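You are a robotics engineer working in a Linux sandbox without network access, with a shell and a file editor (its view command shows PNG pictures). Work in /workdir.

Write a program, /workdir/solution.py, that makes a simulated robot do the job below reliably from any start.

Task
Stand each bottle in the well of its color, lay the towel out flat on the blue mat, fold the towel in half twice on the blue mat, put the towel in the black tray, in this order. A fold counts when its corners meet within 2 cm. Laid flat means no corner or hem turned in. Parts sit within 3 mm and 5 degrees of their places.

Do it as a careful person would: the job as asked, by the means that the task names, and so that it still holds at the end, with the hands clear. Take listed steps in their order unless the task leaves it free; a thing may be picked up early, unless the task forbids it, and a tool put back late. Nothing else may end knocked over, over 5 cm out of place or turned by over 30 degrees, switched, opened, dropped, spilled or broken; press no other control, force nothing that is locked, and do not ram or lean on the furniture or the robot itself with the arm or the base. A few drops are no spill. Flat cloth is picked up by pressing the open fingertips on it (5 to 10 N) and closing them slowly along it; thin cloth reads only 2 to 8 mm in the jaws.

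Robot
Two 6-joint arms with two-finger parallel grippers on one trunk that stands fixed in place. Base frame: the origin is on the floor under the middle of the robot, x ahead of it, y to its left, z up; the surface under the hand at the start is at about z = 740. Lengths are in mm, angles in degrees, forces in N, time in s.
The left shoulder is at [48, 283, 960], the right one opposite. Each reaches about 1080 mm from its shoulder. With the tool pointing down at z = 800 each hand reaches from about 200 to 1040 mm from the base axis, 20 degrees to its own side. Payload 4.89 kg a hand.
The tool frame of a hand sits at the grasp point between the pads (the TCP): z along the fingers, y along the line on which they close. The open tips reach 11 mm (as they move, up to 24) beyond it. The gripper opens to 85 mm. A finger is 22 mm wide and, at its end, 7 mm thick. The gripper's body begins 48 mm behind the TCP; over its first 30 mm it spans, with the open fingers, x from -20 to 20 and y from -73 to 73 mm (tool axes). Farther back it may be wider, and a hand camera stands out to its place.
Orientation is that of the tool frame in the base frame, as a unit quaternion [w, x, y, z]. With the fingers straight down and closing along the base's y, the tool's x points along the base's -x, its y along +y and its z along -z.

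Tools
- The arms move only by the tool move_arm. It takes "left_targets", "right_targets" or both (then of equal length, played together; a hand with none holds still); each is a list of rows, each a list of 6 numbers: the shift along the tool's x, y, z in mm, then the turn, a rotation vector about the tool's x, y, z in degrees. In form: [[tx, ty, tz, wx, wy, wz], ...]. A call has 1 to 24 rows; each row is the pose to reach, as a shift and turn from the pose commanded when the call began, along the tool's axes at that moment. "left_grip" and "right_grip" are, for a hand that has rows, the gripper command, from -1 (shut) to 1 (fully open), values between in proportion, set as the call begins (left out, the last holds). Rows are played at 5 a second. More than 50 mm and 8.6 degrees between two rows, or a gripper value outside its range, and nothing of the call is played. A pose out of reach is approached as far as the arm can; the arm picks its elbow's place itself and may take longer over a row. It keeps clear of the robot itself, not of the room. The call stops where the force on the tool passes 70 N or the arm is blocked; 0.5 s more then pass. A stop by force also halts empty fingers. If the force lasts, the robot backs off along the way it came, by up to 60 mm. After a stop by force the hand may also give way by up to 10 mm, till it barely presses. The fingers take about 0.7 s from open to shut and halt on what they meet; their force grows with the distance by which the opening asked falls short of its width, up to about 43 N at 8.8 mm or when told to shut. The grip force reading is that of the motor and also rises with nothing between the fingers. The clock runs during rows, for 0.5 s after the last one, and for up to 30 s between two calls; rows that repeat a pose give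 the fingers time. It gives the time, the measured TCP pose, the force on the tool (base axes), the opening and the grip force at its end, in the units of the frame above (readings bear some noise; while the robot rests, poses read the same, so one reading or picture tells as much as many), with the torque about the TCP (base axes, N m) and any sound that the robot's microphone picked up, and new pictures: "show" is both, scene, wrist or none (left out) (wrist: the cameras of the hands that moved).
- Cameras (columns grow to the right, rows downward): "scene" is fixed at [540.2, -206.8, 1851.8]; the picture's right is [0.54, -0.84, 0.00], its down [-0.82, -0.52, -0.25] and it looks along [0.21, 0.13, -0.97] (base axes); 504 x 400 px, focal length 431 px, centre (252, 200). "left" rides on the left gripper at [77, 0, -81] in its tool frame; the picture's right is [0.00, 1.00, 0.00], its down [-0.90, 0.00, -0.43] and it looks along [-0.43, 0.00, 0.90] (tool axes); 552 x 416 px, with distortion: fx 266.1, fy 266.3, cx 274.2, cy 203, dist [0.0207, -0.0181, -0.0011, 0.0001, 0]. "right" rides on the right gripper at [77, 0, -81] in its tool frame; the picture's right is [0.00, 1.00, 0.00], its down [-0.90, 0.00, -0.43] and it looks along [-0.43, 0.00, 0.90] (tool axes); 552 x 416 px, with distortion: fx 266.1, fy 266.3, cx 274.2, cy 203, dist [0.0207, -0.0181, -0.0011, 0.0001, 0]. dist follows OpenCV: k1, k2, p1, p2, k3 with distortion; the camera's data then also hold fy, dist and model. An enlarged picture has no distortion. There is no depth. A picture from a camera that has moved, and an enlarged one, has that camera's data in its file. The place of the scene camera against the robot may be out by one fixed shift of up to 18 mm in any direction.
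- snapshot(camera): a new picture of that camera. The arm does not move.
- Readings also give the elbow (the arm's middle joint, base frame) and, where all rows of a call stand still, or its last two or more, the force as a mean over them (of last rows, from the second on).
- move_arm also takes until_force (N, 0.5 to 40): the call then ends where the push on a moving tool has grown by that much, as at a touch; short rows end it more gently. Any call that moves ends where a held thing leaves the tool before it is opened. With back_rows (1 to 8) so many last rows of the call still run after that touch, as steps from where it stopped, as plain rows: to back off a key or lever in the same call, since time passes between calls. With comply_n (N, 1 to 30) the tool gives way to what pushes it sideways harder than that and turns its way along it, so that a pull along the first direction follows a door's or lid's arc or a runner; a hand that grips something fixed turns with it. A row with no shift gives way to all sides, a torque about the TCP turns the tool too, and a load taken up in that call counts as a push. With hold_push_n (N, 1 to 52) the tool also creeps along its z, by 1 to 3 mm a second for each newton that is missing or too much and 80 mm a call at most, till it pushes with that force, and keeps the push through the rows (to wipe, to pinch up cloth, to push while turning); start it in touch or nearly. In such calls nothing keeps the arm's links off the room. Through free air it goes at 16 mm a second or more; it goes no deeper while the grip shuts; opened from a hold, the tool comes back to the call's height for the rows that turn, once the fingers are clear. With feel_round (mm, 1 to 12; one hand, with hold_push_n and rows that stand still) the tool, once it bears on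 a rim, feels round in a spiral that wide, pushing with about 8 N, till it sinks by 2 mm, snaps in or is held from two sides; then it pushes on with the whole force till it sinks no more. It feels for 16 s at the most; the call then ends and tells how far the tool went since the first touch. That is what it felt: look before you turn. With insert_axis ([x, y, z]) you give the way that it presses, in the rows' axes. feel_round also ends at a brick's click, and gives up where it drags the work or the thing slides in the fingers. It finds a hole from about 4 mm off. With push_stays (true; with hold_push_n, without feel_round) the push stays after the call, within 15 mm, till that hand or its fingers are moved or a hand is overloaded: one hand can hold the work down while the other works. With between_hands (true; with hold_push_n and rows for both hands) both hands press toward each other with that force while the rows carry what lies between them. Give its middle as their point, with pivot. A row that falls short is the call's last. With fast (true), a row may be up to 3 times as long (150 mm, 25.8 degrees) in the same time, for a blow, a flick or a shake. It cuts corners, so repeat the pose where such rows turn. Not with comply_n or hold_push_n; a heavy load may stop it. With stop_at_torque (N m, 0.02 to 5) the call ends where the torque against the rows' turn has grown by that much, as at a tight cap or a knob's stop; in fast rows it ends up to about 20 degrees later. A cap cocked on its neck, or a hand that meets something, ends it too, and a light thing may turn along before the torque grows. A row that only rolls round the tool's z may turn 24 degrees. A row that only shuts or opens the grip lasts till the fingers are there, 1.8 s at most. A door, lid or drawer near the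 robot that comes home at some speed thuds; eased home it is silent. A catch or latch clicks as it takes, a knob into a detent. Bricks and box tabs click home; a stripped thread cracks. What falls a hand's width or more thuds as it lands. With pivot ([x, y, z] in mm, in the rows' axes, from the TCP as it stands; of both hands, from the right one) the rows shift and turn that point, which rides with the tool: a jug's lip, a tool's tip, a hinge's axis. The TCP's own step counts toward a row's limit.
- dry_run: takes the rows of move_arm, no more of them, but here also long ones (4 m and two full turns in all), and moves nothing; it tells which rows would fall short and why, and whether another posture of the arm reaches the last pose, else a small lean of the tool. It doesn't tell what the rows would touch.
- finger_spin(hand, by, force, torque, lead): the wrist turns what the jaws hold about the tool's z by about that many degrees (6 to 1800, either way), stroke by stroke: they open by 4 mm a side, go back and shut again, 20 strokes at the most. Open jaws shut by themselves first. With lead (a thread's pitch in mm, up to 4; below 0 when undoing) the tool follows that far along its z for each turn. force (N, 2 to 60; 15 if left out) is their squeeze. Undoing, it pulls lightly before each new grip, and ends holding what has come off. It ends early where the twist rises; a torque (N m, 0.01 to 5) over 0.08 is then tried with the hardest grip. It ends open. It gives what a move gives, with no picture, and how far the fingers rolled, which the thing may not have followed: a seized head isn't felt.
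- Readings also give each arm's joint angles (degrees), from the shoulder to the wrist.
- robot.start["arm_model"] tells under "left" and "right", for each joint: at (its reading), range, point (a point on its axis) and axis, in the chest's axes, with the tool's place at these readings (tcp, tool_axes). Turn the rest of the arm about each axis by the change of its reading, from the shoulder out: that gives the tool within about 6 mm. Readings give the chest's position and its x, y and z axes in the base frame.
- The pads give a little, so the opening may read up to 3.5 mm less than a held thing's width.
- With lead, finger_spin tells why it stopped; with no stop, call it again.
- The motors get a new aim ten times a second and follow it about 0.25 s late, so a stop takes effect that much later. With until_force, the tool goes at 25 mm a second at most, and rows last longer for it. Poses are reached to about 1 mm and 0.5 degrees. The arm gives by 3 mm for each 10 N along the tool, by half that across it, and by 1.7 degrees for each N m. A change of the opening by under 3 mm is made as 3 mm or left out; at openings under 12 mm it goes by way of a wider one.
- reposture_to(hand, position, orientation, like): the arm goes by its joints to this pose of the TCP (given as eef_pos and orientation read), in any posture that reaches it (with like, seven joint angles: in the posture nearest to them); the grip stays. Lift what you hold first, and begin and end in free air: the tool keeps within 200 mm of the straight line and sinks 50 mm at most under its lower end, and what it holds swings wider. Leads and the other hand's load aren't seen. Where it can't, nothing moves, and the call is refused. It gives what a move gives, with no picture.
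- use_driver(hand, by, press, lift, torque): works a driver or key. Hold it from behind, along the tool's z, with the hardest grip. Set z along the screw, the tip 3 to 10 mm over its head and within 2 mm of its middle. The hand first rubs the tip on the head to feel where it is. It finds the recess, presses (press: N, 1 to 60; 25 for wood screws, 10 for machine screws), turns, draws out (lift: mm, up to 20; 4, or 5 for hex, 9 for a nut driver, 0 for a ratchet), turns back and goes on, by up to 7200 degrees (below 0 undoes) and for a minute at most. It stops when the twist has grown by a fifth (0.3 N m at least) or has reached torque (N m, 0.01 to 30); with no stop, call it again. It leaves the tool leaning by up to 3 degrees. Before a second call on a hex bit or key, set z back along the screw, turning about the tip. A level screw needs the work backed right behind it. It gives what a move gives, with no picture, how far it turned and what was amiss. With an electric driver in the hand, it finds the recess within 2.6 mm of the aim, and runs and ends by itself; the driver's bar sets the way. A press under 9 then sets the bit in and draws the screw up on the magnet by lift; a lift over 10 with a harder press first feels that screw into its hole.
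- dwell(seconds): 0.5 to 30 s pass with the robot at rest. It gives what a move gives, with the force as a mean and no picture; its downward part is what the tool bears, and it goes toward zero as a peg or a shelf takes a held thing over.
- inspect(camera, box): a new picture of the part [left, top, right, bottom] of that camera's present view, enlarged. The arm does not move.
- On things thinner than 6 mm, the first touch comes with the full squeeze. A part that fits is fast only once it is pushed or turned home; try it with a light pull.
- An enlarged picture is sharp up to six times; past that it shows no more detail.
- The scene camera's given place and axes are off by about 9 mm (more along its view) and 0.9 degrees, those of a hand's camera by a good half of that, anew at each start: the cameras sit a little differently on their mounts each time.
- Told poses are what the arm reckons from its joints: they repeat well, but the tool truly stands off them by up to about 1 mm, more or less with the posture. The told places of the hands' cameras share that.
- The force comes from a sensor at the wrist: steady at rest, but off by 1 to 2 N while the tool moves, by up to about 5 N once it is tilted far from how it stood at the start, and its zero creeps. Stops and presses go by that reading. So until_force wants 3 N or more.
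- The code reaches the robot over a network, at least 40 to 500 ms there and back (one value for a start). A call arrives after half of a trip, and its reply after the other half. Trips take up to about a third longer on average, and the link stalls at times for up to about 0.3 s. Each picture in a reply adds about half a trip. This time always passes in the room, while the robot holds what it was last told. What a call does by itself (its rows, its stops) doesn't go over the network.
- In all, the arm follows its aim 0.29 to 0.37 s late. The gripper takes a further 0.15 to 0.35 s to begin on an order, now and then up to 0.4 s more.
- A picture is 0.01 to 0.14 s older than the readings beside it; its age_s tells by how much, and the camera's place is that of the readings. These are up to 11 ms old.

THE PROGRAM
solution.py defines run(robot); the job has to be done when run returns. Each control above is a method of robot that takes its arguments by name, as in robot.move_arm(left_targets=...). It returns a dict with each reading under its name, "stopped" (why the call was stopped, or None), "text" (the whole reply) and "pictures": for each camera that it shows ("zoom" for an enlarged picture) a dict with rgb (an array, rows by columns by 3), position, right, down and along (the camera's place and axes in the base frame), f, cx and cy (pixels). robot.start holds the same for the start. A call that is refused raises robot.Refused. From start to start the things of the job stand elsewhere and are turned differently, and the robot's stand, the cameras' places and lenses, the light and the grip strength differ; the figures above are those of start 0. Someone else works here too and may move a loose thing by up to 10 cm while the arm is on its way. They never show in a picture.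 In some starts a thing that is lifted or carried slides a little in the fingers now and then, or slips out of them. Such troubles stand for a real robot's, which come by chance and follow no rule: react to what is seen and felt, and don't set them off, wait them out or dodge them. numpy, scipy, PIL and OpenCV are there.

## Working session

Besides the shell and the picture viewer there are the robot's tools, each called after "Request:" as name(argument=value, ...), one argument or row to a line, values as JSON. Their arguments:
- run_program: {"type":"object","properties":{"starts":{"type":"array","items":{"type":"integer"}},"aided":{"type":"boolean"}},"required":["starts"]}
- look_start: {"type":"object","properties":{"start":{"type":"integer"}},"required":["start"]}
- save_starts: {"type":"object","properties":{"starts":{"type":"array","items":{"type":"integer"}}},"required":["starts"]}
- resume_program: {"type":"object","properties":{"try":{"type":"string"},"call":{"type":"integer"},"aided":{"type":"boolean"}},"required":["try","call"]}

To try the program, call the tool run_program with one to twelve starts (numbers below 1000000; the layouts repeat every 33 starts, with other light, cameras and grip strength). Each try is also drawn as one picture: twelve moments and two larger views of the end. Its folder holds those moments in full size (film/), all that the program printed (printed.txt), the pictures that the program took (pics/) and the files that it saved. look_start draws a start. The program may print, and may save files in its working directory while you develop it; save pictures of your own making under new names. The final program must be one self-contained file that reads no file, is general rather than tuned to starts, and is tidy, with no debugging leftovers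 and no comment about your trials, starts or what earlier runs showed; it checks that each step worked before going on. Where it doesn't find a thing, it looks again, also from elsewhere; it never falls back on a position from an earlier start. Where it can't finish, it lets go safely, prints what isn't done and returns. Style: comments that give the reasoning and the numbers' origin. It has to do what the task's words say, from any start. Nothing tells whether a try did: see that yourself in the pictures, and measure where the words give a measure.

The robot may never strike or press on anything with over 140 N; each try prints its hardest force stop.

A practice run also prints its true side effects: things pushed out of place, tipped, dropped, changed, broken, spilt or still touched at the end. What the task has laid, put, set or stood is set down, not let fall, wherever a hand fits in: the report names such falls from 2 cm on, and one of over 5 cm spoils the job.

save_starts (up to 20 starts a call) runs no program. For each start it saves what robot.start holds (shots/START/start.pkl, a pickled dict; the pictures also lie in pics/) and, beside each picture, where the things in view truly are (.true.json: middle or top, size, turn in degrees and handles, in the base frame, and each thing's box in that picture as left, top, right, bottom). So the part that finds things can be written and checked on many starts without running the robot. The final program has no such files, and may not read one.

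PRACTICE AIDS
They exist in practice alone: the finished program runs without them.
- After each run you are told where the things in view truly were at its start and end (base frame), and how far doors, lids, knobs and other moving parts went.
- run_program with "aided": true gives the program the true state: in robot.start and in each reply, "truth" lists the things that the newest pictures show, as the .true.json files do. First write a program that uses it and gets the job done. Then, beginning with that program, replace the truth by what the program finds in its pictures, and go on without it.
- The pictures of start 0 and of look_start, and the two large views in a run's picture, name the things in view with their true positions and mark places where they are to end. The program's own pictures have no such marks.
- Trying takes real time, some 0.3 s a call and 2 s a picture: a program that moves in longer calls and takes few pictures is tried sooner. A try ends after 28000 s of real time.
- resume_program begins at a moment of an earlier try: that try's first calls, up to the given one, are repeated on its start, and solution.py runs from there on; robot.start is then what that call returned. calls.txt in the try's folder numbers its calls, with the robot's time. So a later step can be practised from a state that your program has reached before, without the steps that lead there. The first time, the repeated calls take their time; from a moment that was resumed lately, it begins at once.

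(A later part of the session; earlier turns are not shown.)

Request:
run_program(
  starts=[0,1,2,3,7,9,10,14,15,16,18,19],
  aided=true,
)

```text
start 0: the program ran to its end; ended at 1111 s after 379 calls; force stops 0; side effects: none; picture: runs/038_start0/film.png
truly, at the start (base frame, mm): color wheel caddy middle [679.0, -420.0, 758.0], turned 174.0 degrees; white squeeze bottle middle [763.0, 25.0, 798.0], turned 161.0 degrees; red squeeze bottle middle [891.0, -103.0, 798.0], turned -124.0 degrees; orange squeeze bottle middle [690.0, -121.0, 798.0], turned 110.0 degrees; yellow squeeze bottle middle [929.0, 96.0, 798.0], turned 71.0 degrees; green squeeze bottle middle [799.0, 85.0, 798.0], turned 108.0 degrees; blue squeeze bottle middle [785.0, -202.0, 798.0], turned -51.0 degrees; purple squeeze bottle middle [769.0, -78.0, 798.0], turned 33.0 degrees; towel middle [829.0, 377.0, 761.0], its own corners [[791.0, 335.0, 741.0], [929.0, 346.0, 754.0], [869.0, 404.0, 753.0], [686.0, 426.0, 741.0]], 27% lying open; blue mat top [815.0, -15.0, 742.0], turned -90.0 degrees; linen tray top [910.0, -429.0, 744.0], turned -101.0 degrees
truly, at the end (base frame, mm): color wheel caddy middle [679.0, -422.0, 758.0], turned 173.0 degrees; white squeeze bottle middle [679.0, -422.0, 804.0], turned 161.0 degrees; red squeeze bottle middle [646.0, -466.0, 804.0], turned -60.0 degrees; orange squeeze bottle middle [624.0, -416.0, 804.0], turned 109.0 degrees; yellow squeeze bottle middle [657.0, -372.0, 804.0], turned 35.0 degrees; green squeeze bottle middle [712.0, -379.0, 804.0], turned 108.0 degrees; blue squeeze bottle middle [654.0, -202.0, 759.0], turned 75.0 degrees; purple squeeze bottle middle [701.0, -473.0, 804.0], turned -18.0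 degrees; towel middle [779.0, 72.0, 760.0], its own corners [[675.0, 7.0, 743.0], [903.0, 18.0, 745.0], [650.0, 174.0, 757.0], [851.0, 101.0, 745.0]], 23% lying open; blue mat top [815.0, -15.0, 742.0], turned -90.0 degrees; linen tray top [910.0, -429.0, 744.0], turned -101.0 degrees
dev stop

start 1: the program ran to its end; ended at 908 s after 363 calls; force stops 0; side effects: none; picture: runs/038_start1/film.png
truly, at the start (base frame, mm): color wheel caddy middle [723.0, -368.0, 758.0], turned 89.0 degrees; white squeeze bottle middle [771.0, 6.0, 798.0], turned -98.0 degrees; red squeeze bottle middle [864.0, -176.0, 798.0], turned -167.0 degrees; orange squeeze bottle middle [879.0, 90.0, 798.0], turned -173.0 degrees; yellow squeeze bottle middle [725.0, -118.0, 798.0], turned -20.0 degrees; green squeeze bottle middle [675.0, -195.0, 798.0], turned -89.0 degrees; blue squeeze bottle middle [861.0, -99.0, 798.0], turned -84.0 degrees; purple squeeze bottle middle [785.0, -135.0, 798.0], turned 167.0 degrees; towel middle [798.0, 367.0, 760.0], its own corners [[776.0, 340.0, 741.0], [904.0, 348.0, 751.0], [845.0, 394.0, 756.0], [673.0, 427.0, 741.0]], 27% lying open; blue mat top [815.0, -15.0, 742.0], turned -90.0 degrees; linen tray top [944.0, -385.0, 744.0], turned -87.0 degrees
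truly, at the end (base frame, mm): color wheel caddy middle [723.0, -368.0, 758.0], turned 89.0 degrees; white squeeze bottle middle [723.0, -367.0, 804.0], turned -98.0 degrees; red squeeze bottle middle [676.0, -341.0, 804.0], turned 174.0 degrees; orange squeeze bottle middle [724.0, -314.0, 804.0], turned 107.0 degrees; yellow squeeze bottle middle [771.0, -340.0, 804.0], turned -20.0 degrees; green squeeze bottle middle [770.0, -396.0, 804.0], turned -69.0 degrees; blue squeeze bottle middle [722.0, -423.0, 804.0], turned -144.0 degrees; purple squeeze bottle middle [675.0, -395.0, 804.0], turned -158.0 degrees; towel middle [788.0, -19.0, 746.0], its own corners [[924.0, 180.0, 748.0], [669.0, 143.0, 756.0], [667.0, -218.0, 753.0], [906.0, -156.0, 750.0]], 84% lying open; blue mat top [815.0, -15.0, 742.0], turned -90.0 degrees; linen tray top [944.0, -385.0, 744.0], turned -87.0 degrees
dev stop

start 2: the program ran to its end; ended at 798 s after 346 calls; force stops 0; side effects: none; picture: runs/038_start2/film.png
truly, at the start (base frame, mm): color wheel caddy middle [690.0, -366.0, 758.0], turned 178.0 degrees; white squeeze bottle middle [859.0, -111.0, 798.0], turned 165.0 degrees; red squeeze bottle middle [760.0, -115.0, 798.0], turned 153.0 degrees; orange squeeze bottle middle [933.0, 46.0, 798.0], turned 43.0 degrees; yellow squeeze bottle middle [804.0, -26.0, 798.0], turned -64.0 degrees; green squeeze bottle middle [799.0, 82.0, 798.0], turned -109.0 degrees; blue squeeze bottle middle [729.0, 30.0, 798.0], turned 82.0 degrees; purple squeeze bottle middle [662.0, -106.0, 798.0], turned -164.0 degrees; towel middle [852.0, 342.0, 762.0], its own corners [[831.0, 327.0, 741.0], [929.0, 234.0, 758.0], [930.0, 335.0, 754.0], [761.0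, 457.0, 741.0]], 27% lying open; blue mat top [815.0, -15.0, 742.0], turned -90.0 degrees; linen tray top [903.0, -422.0, 744.0], turned -94.0 degrees
truly, at the end (base frame, mm): color wheel caddy middle [691.0, -367.0, 758.0], turned 178.0 degrees; white squeeze bottle middle [689.0, -368.0, 804.0], turned 165.0 degrees; red squeeze bottle middle [661.0, -414.0, 804.0], turned -147.0 degrees; orange squeeze bottle middle [636.0, -365.0, 804.0], turned 46.0 degrees; yellow squeeze bottle middle [664.0, -319.0, 804.0], turned -104.0 degrees; green squeeze bottle middle [719.0, -319.0, 804.0], turned -77.0 degrees; blue squeeze bottle middle [745.0, -369.0, 804.0], turned 82.0 degrees; purple squeeze bottle middle [716.0, -415.0, 804.0], turned 135.0 degrees; towel middle [791.0, 3.0, 744.0], its own corners [[945.0, -189.0, 743.0], [651.0, -197.0, 756.0], [642.0, 166.0, 743.0], [932.0, 173.0, 743.0]], 94% lying open; blue mat top [815.0, -15.0, 742.0], turned -90.0 degrees; linen tray top [903.0, -422.0, 744.0], turned -94.0 degrees
dev stop

start 3: the program ran to its end; ended at 938 s after 393 calls; force stops 0; side effects: none; picture: runs/038_start3/film.png
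truly, at the start (base frame, mm): color wheel caddy middle [710.0, -389.0, 758.0], turned -174.0 degrees; white squeeze bottle middle [932.0, 129.0, 798.0], turned -58.0 degrees; red squeeze bottle middle [789.0, -11.0, 798.0], turned 36.0 degrees; orange squeeze bottle middle [715.0, -142.0, 798.0], turned 64.0 degrees; yellow squeeze bottle middle [794.0, -77.0, 798.0], turned 123.0 degrees; green squeeze bottle middle [928.0, 43.0, 798.0], turned 68.0 degrees; blue squeeze bottle middle [794.0, 66.0, 798.0], turned -152.0 degrees; purple squeeze bottle middle [652.0, -159.0, 798.0], turned -11.0 degrees; towel middle [890.0, 364.0, 759.0], its own corners [[856.0, 343.0, 751.0], [952.0, 255.0, 756.0], [1015.0, 427.0, 758.0], [798.0, 493.0, 741.0]], 30% lying open; blue mat top [815.0, -15.0, 742.0], turned -90.0 degrees; linen tray top [956.0, -417.0, 744.0], turned -98.0 degrees
truly, at the end (base frame, mm): color wheel caddy middle [710.0, -389.0, 758.0], turned -174.0 degrees; white squeeze bottle middle [709.0, -390.0, 804.0], turned -58.0 degrees; red squeeze bottle middle [688.0, -440.0, 804.0], turned 90.0 degrees; orange squeeze bottle middle [656.0, -396.0, 804.0], turned 79.0 degrees; yellow squeeze bottle middle [678.0, -346.0, 804.0], turned 163.0 degrees; green squeeze bottle middle [733.0, -338.0, 804.0], turned 58.0 degrees; blue squeeze bottle middle [766.0, -383.0, 804.0], turned -152.0 degrees; purple squeeze bottle middle [742.0, -433.0, 804.0], turned -31.0 degrees; towel middle [734.0, 26.0, 753.0], its own corners [[901.0, -15.0, 743.0], [805.0, 190.0, 748.0], [717.0, -5.0, 759.0], [708.0, -162.0, 754.0]], 49% lying open; blue mat top [815.0, -15.0, 742.0], turned -90.0 degrees; linen tray top [956.0, -417.0, 744.0], turned -98.0 degrees
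dev stop

start 7: the program ran to its end; ended at 959 s after 395 calls; force stops 0; side effects: none; picture: runs/038_start7/film.png
truly, at the start (base frame, mm): color wheel caddy middle [698.0, -274.0, 758.0], turned 5.0 degrees; white squeeze bottle middle [829.0, -21.0, 798.0], turned -14.0 degrees; red squeeze bottle middle [792.0, 219.0, 798.0], turned -25.0 degrees; orange squeeze bottle middle [881.0, 89.0, 798.0], turned -19.0 degrees; yellow squeeze bottle middle [742.0, -77.0, 798.0], turned 162.0 degrees; green squeeze bottle middle [715.0, 33.0, 798.0], turned -51.0 degrees; blue squeeze bottle middle [897.0, -123.0, 798.0], turned -82.0 degrees; purple squeeze bottle middle [898.0, 180.0, 798.0], turned 145.0 degrees; towel middle [839.0, 439.0, 760.0], its own corners [[813.0, 428.0, 741.0], [897.0, 342.0, 753.0], [871.0, 454.0, 755.0], [743.0, 556.0, 741.0]], 27% lying open; blue mat top [815.0, 35.0, 742.0], turned -90.0 degrees; linen tray top [928.0, -374.0, 744.0], turned -80.0 degrees
truly, at the end (base frame, mm): color wheel caddy middle [697.0, -276.0, 758.0], turned 5.0 degrees; white squeeze bottle middle [697.0, -275.0, 804.0], turned -13.0 degrees; red squeeze bottle middle [719.0, -227.0, 804.0], turned 31.0 degrees; orange squeeze bottle middle [752.0, -272.0, 804.0], turned -4.0 degrees; yellow squeeze bottle middle [729.0, -321.0, 804.0], turned 126.0 degrees; green squeeze bottle middle [673.0, -325.0, 804.0], turned -6.0 degrees; blue squeeze bottle middle [643.0, -281.0, 804.0], turned -72.0 degrees; purple squeeze bottle middle [666.0, -231.0, 804.0], turned 100.0 degrees; towel middle [774.0, 42.0, 746.0], its own corners [[641.0, -154.0, 743.0], [922.0, -135.0, 743.0], [926.0, 223.0, 752.0], [648.0, 239.0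, 743.0]], 87% lying open; blue mat top [815.0, 35.0, 742.0], turned -90.0 degrees; linen tray top [928.0, -374.0, 744.0], turned -80.0 degrees
dev stop

start 9: the program ran to its end; ended at 920 s after 330 calls; force stops 0; side effects: none; picture: runs/038_start9/film.png
truly, at the start (base frame, mm): color wheel caddy middle [721.0, -391.0, 758.0], turned -92.0 degrees; white squeeze bottle middle [831.0, -99.0, 798.0], turned 65.0 degrees; red squeeze bottle middle [638.0, -69.0, 798.0], turned 61.0 degrees; orange squeeze bottle middle [720.0, -184.0, 798.0], turned 61.0 degrees; yellow squeeze bottle middle [852.0, 0.0, 798.0], turned -179.0 degrees; green squeeze bottle middle [693.0, 76.0, 798.0], turned -117.0 degrees; blue squeeze bottle middle [775.0, 137.0, 798.0], turned -41.0 degrees; purple squeeze bottle middle [713.0, -97.0, 798.0], turned 95.0 degrees; towel middle [777.0, 366.0, 761.0], its own corners [[734.0, 341.0, 741.0], [851.0, 258.0, 759.0], [852.0, 363.0, 744.0], [698.0, 460.0, 741.0]], 25% lying open; blue mat top [815.0, -15.0, 742.0], turned -90.0 degrees; linen tray top [932.0, -390.0, 744.0], turned -90.0 degrees; black tray middle [932.0, -390.0, 752.0], turned -90.0 degrees
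truly, at the end (base frame, mm): color wheel caddy middle [717.0, -394.0, 758.0], turned -91.0 degrees; white squeeze bottle middle [718.0, -394.0, 804.0], turned 65.0 degrees; red squeeze bottle middle [765.0, -422.0, 804.0], turned 51.0 degrees; orange squeeze bottle middle [716.0, -449.0, 804.0], turned 97.0 degrees; yellow squeeze bottle middle [848.0, -154.0, 759.0], turned -41.0 degrees; green squeeze bottle middle [670.0, -365.0, 804.0], turned -137.0 degrees; blue squeeze bottle middle [718.0, -338.0, 804.0], turned -112.0 degrees; purple squeeze bottle middle [766.0, -367.0, 804.0], turned 120.0 degrees; towel middle [843.0, 35.0, 757.0], its own corners [[916.0, 166.0, 743.0], [783.0, 143.0, 761.0], [678.0, 15.0, 753.0], [804.0, 4.0, 748.0]], 30% lying open; blue mat top [815.0, -15.0, 742.0], turned -90.0 degrees; linen tray top [932.0, -390.0, 744.0], turned -90.0 degrees
dev stop

start 10: the program ran to its end; ended at 954 s after 397 calls; force stops 0; side effects: drop towel is still touched; picture: runs/038_start10/film.png
truly, at the start (base frame, mm): color wheel caddy middle [697.0, -379.0, 758.0], turned -12.0 degrees; white squeeze bottle middle [735.0, -35.0, 798.0], turned -141.0 degrees; red squeeze bottle middle [655.0, -185.0, 798.0], turned 75.0 degrees; orange squeeze bottle middle [669.0, 60.0, 798.0], turned -150.0 degrees; yellow squeeze bottle middle [822.0, 56.0, 798.0], turned -75.0 degrees; green squeeze bottle middle [934.0, 105.0, 798.0], turned -31.0 degrees; blue squeeze bottle middle [632.0, -15.0, 798.0], turned 62.0 degrees; purple squeeze bottle middle [921.0, -139.0, 798.0], turned 57.0 degrees; towel middle [752.0, 317.0, 762.0], its own corners [[711.0, 265.0, 747.0], [834.0, 234.0, 763.0], [795.0, 325.0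, 767.0], [633.0, 419.0, 741.0]], 26% lying open; blue mat top [815.0, -15.0, 742.0], turned -90.0 degrees; linen tray top [944.0, -391.0, 744.0], turned -87.0 degrees
truly, at the end (base frame, mm): color wheel caddy middle [697.0, -379.0, 758.0], turned -12.0 degrees; white squeeze bottle middle [696.0, -380.0, 804.0], turned -141.0 degrees; red squeeze bottle middle [735.0, -337.0, 804.0], turned 129.0 degrees; orange squeeze bottle middle [751.0, -391.0, 804.0], turned -149.0 degrees; yellow squeeze bottle middle [715.0, -432.0, 804.0], turned -20.0 degrees; green squeeze bottle middle [660.0, -421.0, 804.0], turned -60.0 degrees; blue squeeze bottle middle [644.0, -368.0, 804.0], turned 63.0 degrees; purple squeeze bottle middle [681.0, -326.0, 804.0], turned 7.0 degrees; towel middle [772.0, 308.0, 761.0], its own corners [[780.0, 300.0, 762.0], [754.0, 410.0, 771.0], [822.0, 199.0, 743.0], [771.0, 417.0, 776.0]], 25% lying open; blue mat top [815.0, -15.0, 742.0], turned -90.0 degrees; linen tray top [944.0, -391.0, 744.0], turned -87.0 degrees
dev stop

start 14: the program ran to its end; ended at 854 s after 297 calls; force stops 0; side effects: none; picture: runs/038_start14/film.png
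truly, at the start (base frame, mm): color wheel caddy middle [689.0, -474.0, 758.0], turned -166.0 degrees; white squeeze bottle middle [723.0, -126.0, 798.0], turned 82.0 degrees; red squeeze bottle middle [816.0, -82.0, 798.0], turned 84.0 degrees; orange squeeze bottle middle [903.0, -241.0, 798.0], turned 149.0 degrees; yellow squeeze bottle middle [656.0, -122.0, 798.0], turned -30.0 degrees; green squeeze bottle middle [851.0, 34.0, 798.0], turned -95.0 degrees; blue squeeze bottle middle [921.0, -143.0, 798.0], turned -15.0 degrees; purple squeeze bottle middle [831.0, -209.0, 798.0], turned -106.0 degrees; towel middle [795.0, 295.0, 759.0], its own corners [[750.0, 248.0, 741.0], [902.0, 270.0, 744.0], [862.0, 337.0, 757.0], [661.0, 341.0, 741.0]], 27% lying open; blue mat top [815.0, -65.0, 742.0], turned -90.0 degrees; linen tray top [920.0, -434.0, 744.0], turned -87.0 degrees
truly, at the end (base frame, mm): color wheel caddy middle [689.0, -474.0, 758.0], turned -166.0 degrees; white squeeze bottle middle [688.0, -474.0, 804.0], turned 82.0 degrees; red squeeze bottle middle [675.0, -527.0, 804.0], turned 22.0 degrees; orange squeeze bottle middle [636.0, -488.0, 804.0], turned 179.0 degrees; yellow squeeze bottle middle [650.0, -435.0, 804.0], turned -40.0 degrees; green squeeze bottle middle [704.0, -421.0, 804.0], turned -86.0 degrees; blue squeeze bottle middle [743.0, -460.0, 804.0], turned -160.0 degrees; purple squeeze bottle middle [727.0, -513.0, 804.0], turned -121.0 degrees; towel middle [775.0, -6.0, 765.0], its own corners [[677.0, 49.0, 743.0], [756.0, -28.0, 746.0], [802.0, -70.0, 743.0], [754.0, 11.0, 748.0]], 19% lying open; blue mat top [815.0, -65.0, 742.0], turned -90.0 degrees; linen tray top [920.0, -434.0, 744.0], turned -87.0 degrees
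dev stop

start 15: the program ran to its end; ended at 991 s after 343 calls; force stops 0; side effects: none; picture: runs/038_start15/film.png
truly, at the start (base frame, mm): color wheel caddy middle [689.0, -491.0, 758.0], turned -17.0 degrees; white squeeze bottle middle [935.0, 58.0, 798.0], turned -138.0 degrees; red squeeze bottle middle [748.0, -98.0, 798.0], turned 79.0 degrees; orange squeeze bottle middle [776.0, -244.0, 798.0], turned 31.0 degrees; yellow squeeze bottle middle [937.0, -70.0, 798.0], turned -105.0 degrees; green squeeze bottle middle [755.0, -33.0, 798.0], turned 124.0 degrees; blue squeeze bottle middle [841.0, -158.0, 798.0], turned 6.0 degrees; purple squeeze bottle middle [704.0, -219.0, 798.0], turned -121.0 degrees; towel middle [793.0, 231.0, 761.0], its own corners [[757.0, 220.0, 741.0], [837.0, 129.0, 758.0], [813.0, 228.0, 781.0], [686.0, 361.0, 741.0]], 27% lying open; blue mat top [815.0, -115.0, 742.0], turned -90.0 degrees; linen tray top [929.0, -516.0, 744.0], turned -98.0 degrees
truly, at the end (base frame, mm): color wheel caddy middle [684.0, -490.0, 758.0], turned -16.0 degrees; white squeeze bottle middle [684.0, -491.0, 804.0], turned -124.0 degrees; red squeeze bottle middle [723.0, -450.0, 804.0], turned 112.0 degrees; orange squeeze bottle middle [737.0, -506.0, 804.0], turned 28.0 degrees; yellow squeeze bottle middle [696.0, -544.0, 804.0], turned -159.0 degrees; green squeeze bottle middle [644.0, -528.0, 804.0], turned 148.0 degrees; blue squeeze bottle middle [631.0, -475.0, 804.0], turned 4.0 degrees; purple squeeze bottle middle [670.0, -436.0, 804.0], turned -166.0 degrees; towel middle [791.0, -118.0, 743.0], its own corners [[943.0, 77.0, 749.0], [646.0, 80.0, 743.0], [645.0, -316.0, 743.0], [940.0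, -316.0, 743.0]], 100% lying open; blue mat top [815.0, -115.0, 742.0], turned -90.0 degrees; linen tray top [929.0, -516.0, 744.0], turned -98.0 degrees
dev stop

start 16: the program ran to its end; ended at 935 s after 339 calls; force stops 0; side effects: drop towel is still touched; picture: runs/038_start16/film.png
truly, at the start (base frame, mm): color wheel caddy middle [729.0, -442.0, 758.0], turned -90.0 degrees; white squeeze bottle middle [996.0, -112.0, 798.0], turned 75.0 degrees; red squeeze bottle middle [828.0, -176.0, 798.0], turned -143.0 degrees; orange squeeze bottle middle [994.0, -16.0, 798.0], turned 44.0 degrees; yellow squeeze bottle middle [826.0, -254.0, 798.0], turned -26.0 degrees; green squeeze bottle middle [866.0, -10.0, 798.0], turned 103.0 degrees; blue squeeze bottle middle [736.0, -224.0, 798.0], turned 85.0 degrees; purple squeeze bottle middle [801.0, -33.0, 798.0], turned -113.0 degrees; towel middle [834.0, 264.0, 761.0], its own corners [[810.0, 246.0, 741.0], [941.0, 220.0, 749.0], [877.0, 280.0, 756.0], [722.0, 354.0, 741.0]], 28% lying open; blue mat top [865.0, -115.0, 742.0], turned -90.0 degrees; linen tray top [939.0, -528.0, 744.0], turned -90.0 degrees; black tray middle [939.0, -528.0, 752.0], turned -90.0 degrees
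truly, at the end (base frame, mm): color wheel caddy middle [729.0, -442.0, 758.0], turned -90.0 degrees; white squeeze bottle middle [730.0, -442.0, 804.0], turned 120.0 degrees; red squeeze bottle middle [776.0, -470.0, 804.0], turned -143.0 degrees; orange squeeze bottle middle [729.0, -497.0, 804.0], turned 14.0 degrees; blue squeeze bottle middle [729.0, -387.0, 804.0], turned 25.0 degrees; purple squeeze bottle middle [777.0, -415.0, 804.0], turned -88.0 degrees; towel middle [753.0, 33.0, 754.0], its own corners [[698.0, -186.0, 773.0], [789.0, 73.0, 743.0], [930.0, 89.0, 743.0], [720.0, 97.0, 749.0]], 28% lying open; blue mat top [865.0, -115.0, 742.0], turned -90.0 degrees; linen tray top [939.0, -528.0, 744.0], turned -90.0 degrees; black tray middle [939.0, -528.0, 752.0], turned -90.0 degrees
dev stop

start 18: the program ran to its end; ended at 832 s after 300 calls; force stops 0; side effects: none; picture: runs/038_start18/film.png
truly, at the start (base frame, mm): color wheel caddy middle [682.0, -268.0, 758.0], turned -85.0 degrees; white squeeze bottle middle [747.0, 177.0, 798.0], turned -100.0 degrees; red squeeze bottle middle [765.0, -109.0, 798.0], turned 121.0 degrees; orange squeeze bottle middle [954.0, 92.0, 798.0], turned -2.0 degrees; yellow squeeze bottle middle [788.0, -33.0, 798.0], turned 102.0 degrees; green squeeze bottle middle [891.0, 210.0, 798.0], turned -88.0 degrees; blue squeeze bottle middle [675.0, 37.0, 798.0], turned 89.0 degrees; purple squeeze bottle middle [743.0, 109.0, 798.0], turned -56.0 degrees; towel middle [853.0, 465.0, 760.0], its own corners [[814.0, 443.0, 741.0], [929.0, 367.0, 748.0], [933.0, 464.0, 763.0], [804.0, 564.0, 741.0]], 28% lying open; blue mat top [815.0, 85.0, 742.0], turned -90.0 degrees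; linen tray top [937.0, -294.0, 744.0], turned -97.0 degrees
truly, at the end (base frame, mm): color wheel caddy middle [682.0, -268.0, 758.0], turned -85.0 degrees; white squeeze bottle middle [682.0, -269.0, 804.0], turned -100.0 degrees; red squeeze bottle middle [731.0, -292.0, 804.0], turned 121.0 degrees; orange squeeze bottle middle [687.0, -323.0, 804.0], turned -61.0 degrees; yellow squeeze bottle middle [636.0, -300.0, 804.0], turned 102.0 degrees; green squeeze bottle middle [632.0, -246.0, 804.0], turned -83.0 degrees; blue squeeze bottle middle [676.0, -213.0, 804.0], turned 14.0 degrees; purple squeeze bottle middle [727.0, -237.0, 804.0], turned -30.0 degrees; towel middle [770.0, 167.0, 753.0], its own corners [[833.0, 96.0, 743.0], [604.0, 264.0, 760.0], [867.0, 97.0, 772.0], [735.0, 84.0, 746.0]], 27% lying open; blue mat top [815.0, 85.0, 742.0], turned -90.0 degrees; linen tray top [937.0, -294.0, 744.0], turned -97.0 degrees
dev stop

start 19: the program ran to its end; ended at 762 s after 310 calls; force stops 0; side effects: none; picture: runs/038_start19/film.png
truly, at the start (base frame, mm): color wheel caddy middle [705.0, -307.0, 758.0], turned -74.0 degrees; white squeeze bottle middle [918.0, -87.0, 798.0], turned -140.0 degrees; red squeeze bottle middle [850.0, 42.0, 798.0], turned -138.0 degrees; orange squeeze bottle middle [732.0, -39.0, 798.0], turned -175.0 degrees; yellow squeeze bottle middle [747.0, 73.0, 798.0], turned 115.0 degrees; green squeeze bottle middle [852.0, -63.0, 798.0], turned 176.0 degrees; blue squeeze bottle middle [721.0, 137.0, 798.0], turned 103.0 degrees; purple squeeze bottle middle [923.0, 118.0, 798.0], turned -42.0 degrees; towel middle [880.0, 448.0, 760.0], its own corners [[848.0, 442.0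, 741.0], [930.0, 346.0, 756.0], [942.0, 442.0, 768.0], [789.0, 550.0, 742.0]], 25% lying open; blue mat top [815.0, 85.0, 742.0], turned -90.0 degrees; linen tray top [931.0, -310.0, 744.0], turned -89.0 degrees
truly, at the end (base frame, mm): color wheel caddy middle [705.0, -307.0, 758.0], turned -74.0 degrees; white squeeze bottle middle [704.0, -307.0, 804.0], turned -141.0 degrees; red squeeze bottle middle [759.0, -321.0, 804.0], turned 37.0 degrees; orange squeeze bottle middle [720.0, -359.0, 804.0], turned 135.0 degrees; yellow squeeze bottle middle [667.0, -347.0, 804.0], turned 115.0 degrees; green squeeze bottle middle [651.0, -293.0, 804.0], turned -159.0 degrees; blue squeeze bottle middle [689.0, -254.0, 804.0], turned 42.0 degrees; purple squeeze bottle middle [743.0, -268.0, 804.0], turned 3.0 degrees; towel middle [869.0, -361.0, 774.0], its own corners [[796.0, -319.0, 794.0], [810.0, -329.0, 767.0], [927.0, -350.0, 745.0], [849.0, -442.0, 764.0]], 19% lying open; blue mat top [815.0, 85.0, 742.0], turned -90.0 degrees; linen tray top [931.0, -310.0, 744.0], turned -89.0 degrees; black tray middle [931.0, -310.0, 752.0], turned -89.0 degrees
dev stop
```

```bash
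cd /workdir; ls; ls dev dev/parts; wc -l dev/parts/*; ls runs | tail -20
```

```text
dev
pics
runs
shots
solution.py
start0
dev:
__pycache__
build.py
cal.pkl
claims
col.py
col2.py
crop.py
dbg.py
fake.py
gather.py
lg.sh
lib0.py
mk.sh
mont.py
parts
r1.py
r_all.py
r_bottles.py
r_fold2.py
r_tray_cross.py
rect.py
show.sh
sol.py
t2.py
t3.py
t_cal.py
t_fake.py
vv.py
xp.py

dev/parts:
00_head.py
05_dev.py
10_vision.py
20_motion.py
30_bottle_vision.py
35_cloth_vision.py
40_bench.py
50_bottles.py
60_cloth.py
70_spread.py
80_fold.py
90_run.py
     7 dev/parts/00_head.py
    96 dev/parts/05_dev.py
   315 dev/parts/10_vision.py
   210 dev/parts/20_motion.py
   118 dev/parts/30_bottle_vision.py
   159 dev/parts/35_cloth_vision.py
   209 dev/parts/40_bench.py
   266 dev/parts/50_bottles.py
   169 dev/parts/60_cloth.py
   235 dev/parts/70_spread.py
   211 dev/parts/80_fold.py
    60 dev/parts/90_run.py
  2055 total
030_start0
031_start0
032_start0
033_start0
034_start0
035_start0
036_start0
037_start0
038_start0
038_start1
038_start10
038_start14
038_start15
038_start16
038_start18
038_start19
038_start2
038_start3
038_start7
038_start9
```

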